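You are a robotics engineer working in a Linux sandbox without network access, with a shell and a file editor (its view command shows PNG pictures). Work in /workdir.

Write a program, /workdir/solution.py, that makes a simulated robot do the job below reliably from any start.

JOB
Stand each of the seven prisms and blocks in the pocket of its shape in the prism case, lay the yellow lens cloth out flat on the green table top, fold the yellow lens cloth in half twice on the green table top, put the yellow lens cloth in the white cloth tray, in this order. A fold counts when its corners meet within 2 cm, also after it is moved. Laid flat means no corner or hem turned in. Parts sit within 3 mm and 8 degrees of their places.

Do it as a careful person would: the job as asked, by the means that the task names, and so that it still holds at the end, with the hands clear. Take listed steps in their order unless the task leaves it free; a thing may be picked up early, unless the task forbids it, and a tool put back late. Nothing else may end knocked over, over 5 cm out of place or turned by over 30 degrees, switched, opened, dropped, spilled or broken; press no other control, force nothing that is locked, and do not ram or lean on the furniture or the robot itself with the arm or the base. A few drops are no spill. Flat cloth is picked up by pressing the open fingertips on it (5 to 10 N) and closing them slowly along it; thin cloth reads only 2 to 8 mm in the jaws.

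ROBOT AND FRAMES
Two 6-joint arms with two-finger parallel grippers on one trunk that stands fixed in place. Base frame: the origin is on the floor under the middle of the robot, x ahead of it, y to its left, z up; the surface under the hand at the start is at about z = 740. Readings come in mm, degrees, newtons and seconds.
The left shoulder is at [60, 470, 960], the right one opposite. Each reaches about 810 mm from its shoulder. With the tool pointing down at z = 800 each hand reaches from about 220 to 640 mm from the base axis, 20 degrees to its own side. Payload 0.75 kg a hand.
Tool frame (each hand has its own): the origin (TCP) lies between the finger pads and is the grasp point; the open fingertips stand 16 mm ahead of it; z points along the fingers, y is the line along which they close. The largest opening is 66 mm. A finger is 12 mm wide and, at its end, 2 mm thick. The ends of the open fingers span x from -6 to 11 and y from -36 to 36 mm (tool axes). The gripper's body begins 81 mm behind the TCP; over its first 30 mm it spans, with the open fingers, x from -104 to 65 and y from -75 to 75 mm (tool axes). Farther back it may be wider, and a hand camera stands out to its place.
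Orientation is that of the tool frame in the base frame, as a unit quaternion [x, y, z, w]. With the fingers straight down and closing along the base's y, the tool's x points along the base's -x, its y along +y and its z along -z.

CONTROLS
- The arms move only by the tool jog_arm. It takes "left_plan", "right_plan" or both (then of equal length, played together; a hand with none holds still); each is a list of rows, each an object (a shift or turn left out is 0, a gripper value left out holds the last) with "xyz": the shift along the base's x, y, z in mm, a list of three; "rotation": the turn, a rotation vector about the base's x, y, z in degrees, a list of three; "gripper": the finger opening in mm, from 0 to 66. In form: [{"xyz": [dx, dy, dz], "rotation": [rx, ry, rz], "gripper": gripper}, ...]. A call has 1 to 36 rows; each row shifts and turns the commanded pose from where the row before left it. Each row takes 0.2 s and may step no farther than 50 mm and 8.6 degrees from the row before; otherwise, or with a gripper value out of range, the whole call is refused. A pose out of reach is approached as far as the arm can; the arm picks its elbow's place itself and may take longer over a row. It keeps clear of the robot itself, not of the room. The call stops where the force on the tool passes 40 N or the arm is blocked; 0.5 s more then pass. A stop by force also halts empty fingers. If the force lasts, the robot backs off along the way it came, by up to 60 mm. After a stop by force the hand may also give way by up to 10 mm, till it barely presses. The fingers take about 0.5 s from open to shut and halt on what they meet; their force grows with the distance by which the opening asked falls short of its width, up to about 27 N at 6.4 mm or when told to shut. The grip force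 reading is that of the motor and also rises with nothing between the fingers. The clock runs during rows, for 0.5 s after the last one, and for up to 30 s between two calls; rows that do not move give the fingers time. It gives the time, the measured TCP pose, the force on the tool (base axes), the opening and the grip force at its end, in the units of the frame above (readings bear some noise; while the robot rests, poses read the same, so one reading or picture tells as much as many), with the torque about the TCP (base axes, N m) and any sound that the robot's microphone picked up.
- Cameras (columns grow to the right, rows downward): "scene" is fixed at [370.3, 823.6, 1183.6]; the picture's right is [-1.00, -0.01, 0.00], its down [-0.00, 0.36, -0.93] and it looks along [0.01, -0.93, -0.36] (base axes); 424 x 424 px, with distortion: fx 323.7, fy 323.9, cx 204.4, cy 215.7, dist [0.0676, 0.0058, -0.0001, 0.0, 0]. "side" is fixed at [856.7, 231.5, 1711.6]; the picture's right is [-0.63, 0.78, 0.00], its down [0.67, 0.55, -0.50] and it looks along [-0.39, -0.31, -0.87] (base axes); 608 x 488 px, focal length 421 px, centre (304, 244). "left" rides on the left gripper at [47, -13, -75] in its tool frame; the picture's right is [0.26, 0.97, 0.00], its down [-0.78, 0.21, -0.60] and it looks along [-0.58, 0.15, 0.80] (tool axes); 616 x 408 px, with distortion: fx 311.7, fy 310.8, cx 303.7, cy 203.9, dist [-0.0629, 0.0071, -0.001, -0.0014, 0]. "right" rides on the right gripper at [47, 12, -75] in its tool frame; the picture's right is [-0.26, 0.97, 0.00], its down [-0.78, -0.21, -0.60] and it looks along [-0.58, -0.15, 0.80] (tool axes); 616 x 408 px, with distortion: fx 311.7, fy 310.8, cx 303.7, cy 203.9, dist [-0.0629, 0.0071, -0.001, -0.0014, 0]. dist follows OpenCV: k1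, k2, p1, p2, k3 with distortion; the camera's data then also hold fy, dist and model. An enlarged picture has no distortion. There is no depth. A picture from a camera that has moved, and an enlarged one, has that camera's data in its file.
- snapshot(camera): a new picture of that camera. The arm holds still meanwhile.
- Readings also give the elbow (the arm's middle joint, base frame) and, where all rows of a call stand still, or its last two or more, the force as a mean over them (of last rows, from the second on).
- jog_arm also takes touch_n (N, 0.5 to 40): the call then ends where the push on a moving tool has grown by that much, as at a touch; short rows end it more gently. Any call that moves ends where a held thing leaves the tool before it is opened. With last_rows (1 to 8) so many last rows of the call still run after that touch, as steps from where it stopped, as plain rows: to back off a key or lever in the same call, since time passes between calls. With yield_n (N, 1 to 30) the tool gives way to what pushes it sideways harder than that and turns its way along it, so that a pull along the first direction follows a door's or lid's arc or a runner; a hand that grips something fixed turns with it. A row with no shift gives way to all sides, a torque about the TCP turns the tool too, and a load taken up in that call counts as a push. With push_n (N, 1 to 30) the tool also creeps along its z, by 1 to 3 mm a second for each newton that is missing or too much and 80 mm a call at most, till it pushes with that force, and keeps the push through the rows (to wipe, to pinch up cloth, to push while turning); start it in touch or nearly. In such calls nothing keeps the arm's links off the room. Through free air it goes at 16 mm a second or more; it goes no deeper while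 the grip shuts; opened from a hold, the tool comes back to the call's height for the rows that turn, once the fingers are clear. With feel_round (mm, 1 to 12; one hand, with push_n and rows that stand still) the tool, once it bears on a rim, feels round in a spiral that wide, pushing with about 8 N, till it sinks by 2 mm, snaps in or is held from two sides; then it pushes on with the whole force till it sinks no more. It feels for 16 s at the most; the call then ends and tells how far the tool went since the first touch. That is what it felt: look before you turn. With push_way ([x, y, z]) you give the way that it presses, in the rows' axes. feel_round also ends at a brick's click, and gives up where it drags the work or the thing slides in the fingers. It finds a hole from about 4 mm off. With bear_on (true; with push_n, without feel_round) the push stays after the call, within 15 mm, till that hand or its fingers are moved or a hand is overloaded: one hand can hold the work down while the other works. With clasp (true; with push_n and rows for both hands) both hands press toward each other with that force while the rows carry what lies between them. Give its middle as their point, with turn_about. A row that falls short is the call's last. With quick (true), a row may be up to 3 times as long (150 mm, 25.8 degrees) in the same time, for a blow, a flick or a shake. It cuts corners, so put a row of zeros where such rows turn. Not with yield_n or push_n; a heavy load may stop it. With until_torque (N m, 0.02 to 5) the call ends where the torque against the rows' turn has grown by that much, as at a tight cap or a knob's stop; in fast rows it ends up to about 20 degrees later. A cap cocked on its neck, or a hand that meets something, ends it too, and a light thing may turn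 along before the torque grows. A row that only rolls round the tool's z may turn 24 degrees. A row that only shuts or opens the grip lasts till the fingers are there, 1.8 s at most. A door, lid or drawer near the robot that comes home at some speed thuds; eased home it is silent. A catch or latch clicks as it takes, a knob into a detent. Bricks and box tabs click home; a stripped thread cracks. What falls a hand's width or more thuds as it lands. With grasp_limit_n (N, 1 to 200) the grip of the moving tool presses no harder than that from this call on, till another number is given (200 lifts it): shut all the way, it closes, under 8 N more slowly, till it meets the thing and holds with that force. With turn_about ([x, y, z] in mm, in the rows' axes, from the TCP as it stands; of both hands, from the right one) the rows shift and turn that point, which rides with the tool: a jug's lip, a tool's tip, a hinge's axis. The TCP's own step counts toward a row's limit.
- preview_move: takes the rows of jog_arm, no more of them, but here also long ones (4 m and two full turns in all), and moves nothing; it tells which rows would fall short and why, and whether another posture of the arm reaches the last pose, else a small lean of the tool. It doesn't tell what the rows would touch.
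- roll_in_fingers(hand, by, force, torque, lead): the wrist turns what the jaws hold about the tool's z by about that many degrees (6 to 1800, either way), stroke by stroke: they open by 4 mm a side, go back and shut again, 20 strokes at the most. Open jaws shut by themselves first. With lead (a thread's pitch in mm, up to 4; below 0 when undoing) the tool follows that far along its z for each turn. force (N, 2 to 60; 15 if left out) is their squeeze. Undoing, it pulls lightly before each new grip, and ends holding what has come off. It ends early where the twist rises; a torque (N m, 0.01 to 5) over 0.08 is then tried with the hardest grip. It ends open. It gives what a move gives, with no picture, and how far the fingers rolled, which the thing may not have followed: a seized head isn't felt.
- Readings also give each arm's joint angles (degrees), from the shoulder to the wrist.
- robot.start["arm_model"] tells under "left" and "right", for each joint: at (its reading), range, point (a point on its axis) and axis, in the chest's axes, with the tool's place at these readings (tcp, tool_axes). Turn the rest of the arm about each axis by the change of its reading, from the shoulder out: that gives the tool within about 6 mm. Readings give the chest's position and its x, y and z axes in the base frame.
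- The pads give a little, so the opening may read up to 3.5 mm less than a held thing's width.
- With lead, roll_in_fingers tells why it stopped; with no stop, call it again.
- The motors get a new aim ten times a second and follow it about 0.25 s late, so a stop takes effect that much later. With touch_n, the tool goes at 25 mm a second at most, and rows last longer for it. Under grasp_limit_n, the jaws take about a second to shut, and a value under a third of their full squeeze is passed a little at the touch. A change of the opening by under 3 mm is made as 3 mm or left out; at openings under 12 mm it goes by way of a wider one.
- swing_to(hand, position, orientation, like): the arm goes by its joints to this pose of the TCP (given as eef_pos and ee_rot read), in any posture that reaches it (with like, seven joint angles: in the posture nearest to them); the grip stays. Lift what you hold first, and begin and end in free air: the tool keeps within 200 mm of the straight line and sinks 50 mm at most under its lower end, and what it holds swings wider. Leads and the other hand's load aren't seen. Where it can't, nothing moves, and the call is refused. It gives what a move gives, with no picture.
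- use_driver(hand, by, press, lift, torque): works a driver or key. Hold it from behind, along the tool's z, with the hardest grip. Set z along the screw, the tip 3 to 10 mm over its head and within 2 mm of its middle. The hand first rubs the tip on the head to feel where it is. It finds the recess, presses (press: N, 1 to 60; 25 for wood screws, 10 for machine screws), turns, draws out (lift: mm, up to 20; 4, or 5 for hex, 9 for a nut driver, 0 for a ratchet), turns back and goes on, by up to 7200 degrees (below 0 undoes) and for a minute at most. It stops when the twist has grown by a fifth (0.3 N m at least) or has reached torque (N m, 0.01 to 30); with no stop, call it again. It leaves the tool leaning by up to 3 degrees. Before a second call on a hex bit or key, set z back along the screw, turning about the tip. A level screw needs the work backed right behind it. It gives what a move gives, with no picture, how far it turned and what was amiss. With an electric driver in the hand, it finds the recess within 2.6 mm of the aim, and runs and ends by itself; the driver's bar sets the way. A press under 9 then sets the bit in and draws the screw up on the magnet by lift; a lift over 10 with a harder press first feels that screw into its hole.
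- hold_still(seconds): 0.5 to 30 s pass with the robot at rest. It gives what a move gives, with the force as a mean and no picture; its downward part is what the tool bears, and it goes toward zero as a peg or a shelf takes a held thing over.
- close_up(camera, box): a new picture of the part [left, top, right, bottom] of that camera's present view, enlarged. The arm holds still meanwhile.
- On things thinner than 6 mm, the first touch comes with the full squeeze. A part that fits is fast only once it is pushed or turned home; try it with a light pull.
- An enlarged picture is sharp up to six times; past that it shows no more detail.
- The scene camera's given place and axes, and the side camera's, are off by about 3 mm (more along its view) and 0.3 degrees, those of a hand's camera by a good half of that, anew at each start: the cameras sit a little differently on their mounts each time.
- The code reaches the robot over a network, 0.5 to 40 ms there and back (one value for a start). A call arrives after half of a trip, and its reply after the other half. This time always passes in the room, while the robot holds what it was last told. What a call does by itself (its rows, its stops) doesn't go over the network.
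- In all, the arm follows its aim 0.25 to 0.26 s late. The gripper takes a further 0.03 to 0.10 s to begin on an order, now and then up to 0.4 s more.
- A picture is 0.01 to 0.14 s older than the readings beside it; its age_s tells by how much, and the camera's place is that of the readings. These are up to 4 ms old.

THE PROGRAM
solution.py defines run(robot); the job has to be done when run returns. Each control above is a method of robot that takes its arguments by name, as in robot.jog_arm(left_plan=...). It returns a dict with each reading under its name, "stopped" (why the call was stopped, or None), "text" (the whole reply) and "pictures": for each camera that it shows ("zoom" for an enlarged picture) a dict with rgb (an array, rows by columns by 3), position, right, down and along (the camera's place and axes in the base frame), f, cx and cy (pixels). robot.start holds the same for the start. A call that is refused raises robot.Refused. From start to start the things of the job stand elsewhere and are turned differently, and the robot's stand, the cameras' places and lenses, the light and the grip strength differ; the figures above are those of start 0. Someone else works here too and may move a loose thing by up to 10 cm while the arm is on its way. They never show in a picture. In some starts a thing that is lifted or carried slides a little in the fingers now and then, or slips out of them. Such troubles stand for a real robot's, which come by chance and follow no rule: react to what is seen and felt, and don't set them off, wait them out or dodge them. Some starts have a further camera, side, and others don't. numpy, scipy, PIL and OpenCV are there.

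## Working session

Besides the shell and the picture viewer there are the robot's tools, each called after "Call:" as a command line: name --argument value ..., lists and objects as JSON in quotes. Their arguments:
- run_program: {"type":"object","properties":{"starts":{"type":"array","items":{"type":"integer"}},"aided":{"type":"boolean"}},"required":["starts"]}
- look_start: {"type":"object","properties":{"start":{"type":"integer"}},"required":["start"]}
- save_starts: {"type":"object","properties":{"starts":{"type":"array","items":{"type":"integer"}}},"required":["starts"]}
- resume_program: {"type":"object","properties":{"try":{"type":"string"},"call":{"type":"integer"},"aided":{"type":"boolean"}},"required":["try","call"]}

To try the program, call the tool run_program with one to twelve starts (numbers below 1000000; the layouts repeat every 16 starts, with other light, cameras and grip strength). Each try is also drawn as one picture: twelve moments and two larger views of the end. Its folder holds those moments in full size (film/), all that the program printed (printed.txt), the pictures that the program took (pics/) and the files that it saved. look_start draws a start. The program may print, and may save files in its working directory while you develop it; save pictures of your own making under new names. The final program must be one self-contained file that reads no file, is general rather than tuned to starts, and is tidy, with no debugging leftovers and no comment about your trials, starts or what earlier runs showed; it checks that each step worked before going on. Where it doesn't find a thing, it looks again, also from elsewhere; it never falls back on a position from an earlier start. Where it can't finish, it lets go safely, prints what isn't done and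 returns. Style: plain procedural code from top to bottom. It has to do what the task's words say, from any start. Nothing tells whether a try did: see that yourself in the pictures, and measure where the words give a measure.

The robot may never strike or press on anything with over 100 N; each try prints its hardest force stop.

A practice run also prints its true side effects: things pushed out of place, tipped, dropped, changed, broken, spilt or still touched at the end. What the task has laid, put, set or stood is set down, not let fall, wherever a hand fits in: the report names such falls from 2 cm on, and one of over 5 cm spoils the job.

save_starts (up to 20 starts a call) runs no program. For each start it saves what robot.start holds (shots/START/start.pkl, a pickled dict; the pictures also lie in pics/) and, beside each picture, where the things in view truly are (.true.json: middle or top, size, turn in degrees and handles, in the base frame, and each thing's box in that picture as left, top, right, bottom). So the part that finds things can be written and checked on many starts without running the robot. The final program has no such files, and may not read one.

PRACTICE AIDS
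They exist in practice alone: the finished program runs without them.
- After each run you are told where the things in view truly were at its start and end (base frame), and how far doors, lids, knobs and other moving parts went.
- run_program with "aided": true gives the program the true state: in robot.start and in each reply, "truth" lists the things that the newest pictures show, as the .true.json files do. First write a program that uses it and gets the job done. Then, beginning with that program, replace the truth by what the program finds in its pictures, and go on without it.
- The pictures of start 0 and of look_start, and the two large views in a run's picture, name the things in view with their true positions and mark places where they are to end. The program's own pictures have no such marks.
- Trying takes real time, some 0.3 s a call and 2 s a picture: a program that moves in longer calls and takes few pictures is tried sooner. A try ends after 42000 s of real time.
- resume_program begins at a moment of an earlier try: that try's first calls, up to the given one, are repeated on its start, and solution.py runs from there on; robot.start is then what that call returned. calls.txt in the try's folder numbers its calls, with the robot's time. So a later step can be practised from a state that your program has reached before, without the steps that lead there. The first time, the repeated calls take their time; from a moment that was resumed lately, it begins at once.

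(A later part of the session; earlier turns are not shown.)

```bash
cd /workdir; ls; wc -l src/*.py dev/*.py | tail -120
```

```text
__pycache__
dev
pics
runs
shots
solution.py
src
src_old
src_v2
start0
v
    53 dev/cj.py
    54 dev/cl.py
     9 dev/cv.py
    20 dev/e1.py
    21 dev/e10.py
    13 dev/e11.py
    37 dev/e12.py
    32 dev/e13.py
    22 dev/e2.py
    54 dev/e20.py
    32 dev/e21.py
    11 dev/e22.py
    49 dev/e23.py
    64 dev/e26.py
     6 dev/e27.py
     5 dev/e28.py
     5 dev/e29.py
    13 dev/e3.py
    10 dev/e30.py
    25 dev/e31.py
    28 dev/e32.py
     4 dev/e33.py
    18 dev/e34.py
     4 dev/e35.py
    46 dev/e4.py
    18 dev/e40.py
     5 dev/e41.py
    16 dev/e42.py
    17 dev/e43.py
    18 dev/e44.py
    12 dev/e45.py
    11 dev/e46.py
    22 dev/e47.py
    24 dev/e48.py
    13 dev/e49.py
    27 dev/e5.py
    26 dev/e50.py
    11 dev/e51.py
     9 dev/e52.py
    18 dev/e53.py
     8 dev/e54.py
     7 dev/e55.py
    14 dev/e56.py
     7 dev/e57.py
     7 dev/e58.py
    16 dev/e59.py
    12 dev/e6.py
     2 dev/e60.py
     2 dev/e61.py
     2 dev/e62.py
     2 dev/e63.py
    36 dev/e64.py
     8 dev/e65.py
     4 dev/e66.py
    28 dev/e67.py
    18 dev/e68.py
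     2 dev/e69.py
    49 dev/e7.py
     3 dev/e70.py
     6 dev/e71.py
     9 dev/e72.py
     2 dev/e73.py
     2 dev/e74.py
    18 dev/e8.py
    23 dev/e9.py
     8 dev/ed.py
    11 dev/fine.py
    11 dev/fine2.py
    12 dev/fine3.py
    12 dev/fl.py
    36 dev/fric.py
     8 dev/fric2.py
    26 dev/fric3.py
    17 dev/fric4.py
     6 dev/full.py
    12 dev/fz.py
    50 dev/hooks.py
    12 dev/hv.py
    42 dev/kin.py
     4 dev/last.py
    47 dev/lib0.py
    56 dev/lib1.py
   184 dev/lr.py
    13 dev/map.py
    65 dev/mid.py
   111 dev/n1.py
    23 dev/off.py
    25 dev/ov.py
     4 dev/pick.py
    38 dev/pin.py
    17 dev/pl.py
    14 dev/rect.py
    16 dev/rv.py
    11 dev/sheet.py
    13 dev/st.py
    24 dev/sv.py
     9 dev/t1.py
    11 dev/t10.py
    23 dev/t11.py
    13 dev/t12.py
     4 dev/t13.py
    14 dev/t14.py
    22 dev/t15.py
     5 dev/t16.py
    15 dev/t2.py
     8 dev/t3.py
    15 dev/t4.py
    14 dev/t5.py
    16 dev/t6.py
    10 dev/t7.py
     4 dev/t8.py
    14 dev/t9.py
     5 dev/t_a.py
     8 dev/t_mouth.py
    15 dev/t_vis.py
    25 dev/top.py
    23 dev/top2.py
    13 dev/tr_prism.py
    20 dev/trace.py
  5314 total
```

```bash
cd /workdir; cat src/10_arm.py src/20_move.py
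```

```text
"""Stand seven prisms in their case, then spread a lens cloth, fold it twice and put it in its tray.

All lengths are in mm and all angles in degrees. A pose is a pair (position, rotation matrix).
"""
import itertools

import cv2
import numpy as np
from scipy import ndimage
from scipy.optimize import least_squares, linear_sum_assignment
from scipy.spatial import cKDTree
from scipy.spatial.transform import Rotation

HANDS = ("left", "right")
TABLE_Z = 740.0
UP = np.array([0.0, 0.0, 1.0])

# What the program knows at the moment: the robot, its last readings, and a record for each arm.
world = {}


# ---------------------------------------------------------------- geometry

def unit(v):
    v = np.asarray(v, float)
    return v / (np.linalg.norm(v, axis=-1, keepdims=True) + 1e-12)


def turn(axis, angle):
    """Rotation matrix about the base axis 0, 1 or 2."""
    c, s = np.cos(np.radians(angle)), np.sin(np.radians(angle))
    i, j = (axis + 1) % 3, (axis + 2) % 3
    R = np.eye(3)
    R[i, i] = R[j, j] = c
    R[j, i], R[i, j] = s, -s
    return R


def to_matrix(rotvec):
    return cv2.Rodrigues(np.radians(np.asarray(rotvec, float)))[0]


def to_rotvec(R):
    return Rotation.from_matrix(R).as_rotvec(degrees=True)


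def heading(v):
    return float(np.degrees(np.arctan2(v[1], v[0])))


def bearing(angle):
    return np.array([np.cos(np.radians(angle)), np.sin(np.radians(angle)), 0.0])


def wrap(angle, period=360.0):
    return (angle + period / 2) % period - period / 2


def lifted(xy, z):
    return np.array([xy[0], xy[1], z], float)


def pointing(yaw, lean=0.0):
    """Fingers down, leaning by `lean` toward the heading `yaw`, and closing across that heading."""
    return turn(2, yaw) @ turn(1, 180.0 - lean)


def compose(a, b):
    return a[0] + a[1] @ b[0], a[1] @ b[1]


def inverse(a):
    return -a[1].T @ a[0], a[1].T


def apply(pose, points):
    return np.asarray(points, float) @ pose[1].T + pose[0]


def blend(a, b, t):
    return a[0] + t * (b[0] - a[0]), to_matrix(t * to_rotvec(b[1] @ a[1].T)) @ a[1]


def gap(a, b):
    """Distance and angle between two poses."""
    return float(np.linalg.norm(a[0] - b[0])), float(np.linalg.norm(to_rotvec(a[1] @ b[1].T)))


# ---------------------------------------------------------------- the arms' kinematics

UPPER_ARM, ELBOW_SET, FOREARM, HAND_LENGTH = 305.9, 11.22, 299.9, 199.8
JOINTS = [0, 1, 3, 4, 5, 6]
JOINT_LOW = np.array([-175.0, -104.0, 25.0, -175.0, -105.0, -175.0])
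JOINT_HIGH = np.array([175.0, 70.0, 178.0, 175.0, 126.0, 175.0])
SENSE = {"left": np.array([-1, 1, 1, -1, 1, -1.0]), "right": np.ones(6)}
TOOL_AXES = turn(1, 90.0)
USUAL_WRIST = np.array([0.0, 0.0, 0.0, 0.0, 90.0, 0.0])


def chain(hand, q):
    """Tool pose, elbow and wrist of the ideal arm at the joint angles q."""
    q = q * SENSE[hand]
    waist = turn(2, q[0])
    elbow = world[hand]["shoulder"] + waist @ turn(1, q[1] + ELBOW_SET)[:, 2] * UPPER_ARM
    forearm = waist @ turn(1, q[1] + q[2] - 90.0)
    wrist = elbow + forearm[:, 0] * FOREARM
    R = forearm @ turn(0, q[3]) @ turn(1, q[4]) @ turn(0, q[5]) @ TOOL_AXES
    return (wrist + R[:, 2] * HAND_LENGTH, R), elbow, wrist


def ideal_joints(hand, pose, near):
    """Joint angles of the ideal arm for a pose, with the wrist's posture nearest to `near`; None beyond reach."""
    d = pose[0] - pose[1][:, 2] * HAND_LENGTH - world[hand]["shoulder"]
    span, rise = np.linalg.norm(d), np.degrees(np.arctan2(d[2], np.hypot(d[0], d[1])))
    if not 60.0 < span < UPPER_ARM + FOREARM - 0.5:
        return None
    at_shoulder = np.degrees(np.arccos((UPPER_ARM ** 2 + span ** 2 - FOREARM ** 2) / (2 * UPPER_ARM * span)))
    at_wrist = np.degrees(np.arccos((FOREARM ** 2 + span ** 2 - UPPER_ARM ** 2) / (2 * FOREARM * span)))
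    waist, shoulder, pitch = heading(d), 90.0 - rise - at_shoulder - ELBOW_SET, at_wrist - rise
    W = (turn(2, waist) @ turn(1, pitch)).T @ pose[1] @ TOOL_AXES.T
    bend = np.degrees(np.arccos(np.clip(W[0, 0], -1, 1)))
    roll, spin = heading([-W[2, 0], W[1, 0]]), heading([W[0, 2], W[0, 1]])
    options = [np.array([waist, shoulder, pitch + 90.0 - shoulder, *w]) * SENSE[hand]
               for w in ((roll, bend, spin), (wrap(roll + 180.0), -bend, wrap(spin + 180.0)))]
    return min(options, key=lambda q: np.abs(q - near)[3:5].sum())


def gravity_load(hand, q):
    """Rough torque of the arm's weight on each joint, in N m."""
    (_, R), elbow, wrist = chain(hand, q)
    shoulder, waist = world[hand]["shoulder"], q[0] * SENSE[hand][0]
    out, along = bearing(waist), unit(wrist - elbow)
    hand_centre = wrist + 90.0 * R[:, 2] - 15.0 * R[:, 0]
    moment = np.cross(hand_centre - wrist, -UP) * 0.009
    pitch_axis = to_matrix(along * q[3] * SENSE[hand][3]) @ bearing(waist + 90.0)
    at_elbow = ((hand_centre - elbow) * 0.009 + (wrist - elbow) * 0.0035) @ out
    at_shoulder = at_elbow + (elbow - shoulder) @ out * 0.020
    return np.array([0.0, at_shoulder, at_elbow, moment @ along, moment @ pitch_axis, moment @ R[:, 2]]) * SENSE[hand]


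# The calibration of an arm: joint zeros, joint flex, shift and tilt of its foot, shift and tilt of its camera.
ZEROS, FLEX, FOOT_SHIFT, FOOT_TILT, LENS_SHIFT, LENS_TILT = (
    slice(0, 6), slice(6, 12), slice(12, 15), slice(15, 18), slice(18, 21), slice(21, 24))
CALIBRATION_SPREAD = np.array([1.0, 0.8, 0.8, 3.0, 2.0, 3.0] + [0.01, 0.06, 0.1, 0.5, 0.5, 0.01]
                              + [1.0] * 3 + [0.3] * 3 + [2.0] * 3 + [0.2] * 3)


def foot_pose(hand, calibration):
    R, shoulder = to_matrix(calibration[FOOT_TILT]), world[hand]["shoulder"]
    return shoulder - R @ shoulder + calibration[FOOT_SHIFT], R


def tool_at(hand, q, calibration=None, load=None):
    """Where the tool truly is when the joints read q."""
    c = world[hand]["calibration"] if calibration is None else calibration
    load = gravity_load(hand, q) if load is None else load
    return compose(foot_pose(hand, c), chain(hand, q + c[ZEROS] + c[FLEX] * load)[0])


def camera_mount(hand, calibration=None):
    c = world[hand]["calibration"] if calibration is None else calibration
    position, R = world[hand]["mount"]
    return position + c[LENS_SHIFT], to_matrix(c[LENS_TILT]) @ R


def joints_for(hand, pose, near=None, margin=2.0):
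    """Joint readings that truly bring the tool to a pose; None if it is out of reach."""
    c = world[hand]["calibration"]
    near = world[hand]["q"] if near is None else near
    q = ideal_joints(hand, compose(inverse(foot_pose(hand, c)), pose), near + c[ZEROS])
    if q is None:
        return None
    q = q - c[ZEROS] - c[FLEX] * gravity_load(hand, q - c[ZEROS])
    room = np.array([1.0, 1.0, 4.0, 3.0, 2.0, 3.0]) * margin
    return q if np.all((q > JOINT_LOW + room) & (q < JOINT_HIGH - room)) else None


def posture_for(hand, pose, margin=2.0):
    """Joints for a pose with the wrist bent the usual way and clear of its straight position; else None."""
    q = joints_for(hand, pose, USUAL_WRIST, margin)
    return q if q is not None and q[4] > 14.0 and abs(q[3]) < 110.0 else None


def tool(hand):
    return tool_at(hand, world[hand]["q"])


def opening(hand):
    return world["readings"][hand + "_opening"]


def read_joints(hand, readings):
    """Joint angles, sharpened with the finer readings of the elbow and the tool."""
    q = np.array(readings[hand + "_joint angles"], float)[JOINTS]
    R = Rotation.from_quat(readings[hand + "_ee_rot"]).as_matrix()

    def misfit(x):
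        (position, axes), elbow, _ = chain(hand, x)
        twist = axes @ R.T
        return np.r_[(x - q) / 0.04, (position - readings[hand + "_eef_pos"]) / 0.15,
                     (elbow - readings[hand + "_elbow"]) / 0.2, (twist - twist.T)[[2, 0, 1], [1, 2, 0]] / 0.0016]

    r = misfit(q)
    slope = np.array([(misfit(q + 0.01 * e) - r) / 0.01 for e in np.eye(6)]).T
    return q - np.linalg.lstsq(slope, r, rcond=None)[0]


# ---------------------------------------------------------------- moving the arms

# A joint rests short of its command: its weight sags it, and friction holds it anywhere in a band.
# An arm's "slack" tells where in that band each joint is, from -1 to 1.
SAG = np.array([0.0, 0.17, 0.125, 0.5, 0.6, 0.0])
BAND = np.array([0.15, 0.50, 0.48, 0.12, 0.20, 0.15])
BAND_PER_LOAD = np.array([0.0, 0.09, 0.0, 0.0, 0.0, 0.0])


def friction_band(hand, q):
    return BAND + BAND_PER_LOAD * np.abs(gravity_load(hand, q))


def command_for(hand, q, slack):
    return q - SAG * gravity_load(hand, q) + slack * friction_band(hand, q)


def take_readings(reply, commands=None):
    """Note a reply; `commands` holds the last joint command of each hand that was moved."""
    world["readings"] = reply
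    for hand in HANDS:
        arm = world[hand]
        q = read_joints(hand, reply)
        if commands and hand in commands:
            command = q if reply["stopped"] else commands[hand]
            slack = (command - command_for(hand, q, 0.0)) / friction_band(hand, q)
            arm["slack"] = np.clip(slack, -1.0, 1.0)
        arm["q"] = q
    return reply


def rows_along(hand, path):
    """The rows that lead the joints through `path`, and the last joint command."""
    arm = world[hand]
    q, slack = arm["q"], arm["slack"]
    command = command_for(hand, q, slack)
    pose, rows = chain(hand, command)[0], []
    for target in path:
        moving = np.abs(target - q) > 0.03
        slack, q = np.where(moving, np.sign(target - q), slack), np.where(moving, target, q)
        command = command_for(hand, target, slack)
        ahead = chain(hand, command)[0]
        rows.append({"xyz": ahead[0] - pose[0], "rotation": to_rotvec(ahead[1] @ pose[1].T)})
        pose = ahead
    return rows, command


def within_row_limits(rows):
    """Carry what exceeds a row's limits over to the next row."""
    shift, twist, result = np.zeros(3), np.eye(3), []
    for row in rows:
        shift, twist = shift + row["xyz"], to_matrix(row["rotation"]) @ twist
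        step = shift * min(1.0, 49.0 / (np.linalg.norm(shift) + 1e-9))
        rotvec = to_rotvec(twist)
        rotvec *= min(1.0, 8.5 / (np.linalg.norm(rotvec) + 1e-9))
        shift, twist = shift - step, twist @ to_matrix(-rotvec)
        result.append(dict(row, xyz=step.tolist(), rotation=rotvec.tolist()))
    return result


def follow(paths, grips=None, **options):
    """Lead one or both hands through joint paths of equal length; `grips` gives openings row by row."""
    count = len(next(iter(paths.values())))
    for first in range(0, count, 36):
        plans, commands = {}, {}
        for hand, path in paths.items():
            rows, commands[hand] = rows_along(hand, path[first:first + 36])
            for row, grip in zip(rows, (grips or {}).get(hand, [])[first:first + 36]):
                row["gripper"] = float(np.clip(grip, 0.0, 66.0))
            plans[hand + "_plan"] = within_row_limits(rows)
        reply = take_readings(world["robot"].jog_arm(**plans, **options), commands)
        if reply["stopped"]:
            return False
    return True


def pace(tracks, speed):
    """Rows for dense joint tracks of equal length: at most `speed` mm a row, easing in and out."""
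    effort = 0.0
    for hand, track in tracks.items():
        poses = [chain(hand, q)[0] for q in track]
        steps = np.array([gap(a, b) for a, b in zip(poses, poses[1:])])
        swing = np.abs(np.diff(track, axis=0)).max(axis=1)
        effort = np.maximum(effort, np.max([steps[:, 0] / speed, steps[:, 1] / 7.0, swing / 12.0], axis=0))
    marks = np.r_[0.0, np.cumsum(effort + 1e-9)]
    count = int(np.ceil(marks[-1])) + (2 if marks[-1] > 1.0 else 1 if marks[-1] > 0.3 else 0)
    weights = np.minimum(np.minimum(np.arange(1, count + 1) / 2.0, np.arange(count, 0, -1) / 2.5), 1.0)
    at = np.cumsum(weights) / weights.sum() * marks[-1]
    return {hand: np.array([np.interp(at, marks, joint) for joint in np.array(track).T]).T
            for hand, track in tracks.items()}


def straight_track(hand, poses, q=None, steps=8):
    """Joints along straight lines through `poses`, from q on; None where the arm cannot follow them."""
    track = [world[hand]["q"] if q is None else q]
    for goal in poses:
        origin = tool_at(hand, track[-1])
        for t in np.arange(1, steps + 1) / steps:
            ahead = joints_for(hand, blend(origin, goal, t), track[-1], margin=0.5)
            if ahead is None or np.abs(ahead - track[-1]).max() > 60.0:
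                return None
            track.append(ahead)
    return np.array(track)


def move(goals, speed=30.0, grips=None, **options):
    """Move hands in straight lines through their lists of poses. Tells whether they got through."""
    tracks = {hand: straight_track(hand, poses) for hand, poses in goals.items()}
    if any(track is None for track in tracks.values()):
        return False
    return follow(pace(tracks, speed), {hand: [grip] for hand, grip in (grips or {}).items()}, **options)


def settle(goals, tolerance=1.0, tries=3):
    """Bring hands to their poses, correcting until they are within `tolerance`."""
    for _ in range(tries):
        off = {hand: [pose] for hand, pose in goals.items()
               if np.max(np.array(gap(tool(hand), pose)) / [1.0, 0.6]) > tolerance}
        if not off or not move(off, speed=15.0):
            break
    return all(gap(tool(hand), pose)[0] < 3.0 * tolerance for hand, pose in goals.items())


def set_grips(grips, rows=1, **options):
    """Open or shut fingers, evenly over some rows, with the arms at rest."""
    plans = {hand + "_plan": [{"gripper": float(np.clip(g, 0.0, 66.0))}
                              for g in np.linspace(opening(hand), grip, rows + 1)[1:]]
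             for hand, grip in grips.items()}
    return take_readings(world["robot"].jog_arm(**plans, **options))


# A finger's sections in the tool frame: z, least and greatest x, and its inner and outer y from the pad.
FINGER = np.array([[-75.0, -25, 23, 5, 28], [-51, -36, 27, 4, 28], [-34, -29, 13, 3, 24], [16, -7, 5.5, 0, 2.5]])
# The rest of the hand as boxes (middle and half size): rail, camera, housing and wrist.
BODY = np.array([[[0, 0, -95], [33, 77, 16]], [[42, 0, -89], [23, 25, 11]],
                 [[-75, 0, -118], [40, 27, 22]], [[0, 0, -175], [42, 45, 65]]], float)


def box_corners(centre, half):
    return np.asarray(centre, float) + np.array(list(itertools.product((-1, 1), repeat=3))) * half


def finger_corners(section, gape, side):
    z, x_low, x_high, y_in, y_out = section
    return np.array([[x, side * (gape / 2 + y), z] for x in (x_low, x_high) for y in (y_in, y_out)])


BODY_CORNERS = np.concatenate([box_corners(*box) for box in BODY])


def lowest_point(pose, gape=66.0, load=()):
    """Height of the lowest point of the hand and of the points `load` (tool frame) that it carries."""
    fingers = [finger_corners(section, gape, side) for section in FINGER for side in (-1, 1)]
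    return apply(pose, np.concatenate([BODY_CORNERS, *fingers, np.reshape(load, (-1, 3))]))[:, 2].min()


def clearance(pose, gape, points):
    """Distance from the hand, with the space between its fingers, to the nearest of some points."""
    local = apply(inverse(pose), np.reshape(points, (-1, 3)))
    x, y, z = local.T
    x_low, x_high, _, y_out = (np.interp(z, FINGER[:, 0], column) for column in FINGER[:, 1:].T)
    beyond = [np.c_[np.maximum(x_low - x, x - x_high), np.abs(y) - gape / 2 - y_out, np.abs(z + 30.0) - 46.0]]
    beyond += [np.abs(local - middle) - half for middle, half in BODY]
    return min(np.linalg.norm(part.clip(0), axis=1).min(initial=np.inf) for part in beyond)


def swing_track(hand, goal, floor, load):
    """Joints from here to the joints `goal`, arched to keep the hand above `floor`; a load is kept at that height."""
    track = np.linspace(world[hand]["q"], goal, 25)
    ends = [lowest_point(tool_at(hand, q), load=load) for q in track[[0, -1]]]
    for k, way in enumerate(track[1:-1], 1):
        least = min(floor, ends[0] + 25.0 * k, ends[1] + 25.0 * (24 - k))
        most = max(floor, ends[0] - 10.0 * k, ends[1] - 10.0 * (24 - k)) if len(load) else np.inf
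        for _ in range(6):
            pose = tool_at(hand, way)
            height = lowest_point(pose, load=load)
            lack = np.clip(height, least, most) - height
            if abs(lack) < 1.0:
                break
            way[1] -= np.degrees(lack / max(np.linalg.norm((pose[0] - world[hand]["shoulder"])[:2]), 250.0))
    return track


def swing(hand, goal, floor=TABLE_Z + 70.0, speed=45.0, grip=None, load=()):
    """Take a hand through free air to the joints `goal`. Tells whether it arrived."""
    for _ in range(2):
        follow(pace({hand: swing_track(hand, goal, floor, load)}, speed), None if grip is None else {hand: [grip]})
        if gap(tool(hand), tool_at(hand, goal))[0] < 15.0 and np.abs(world[hand]["q"] - goal).max() < 25.0:
            return True
    return False
```

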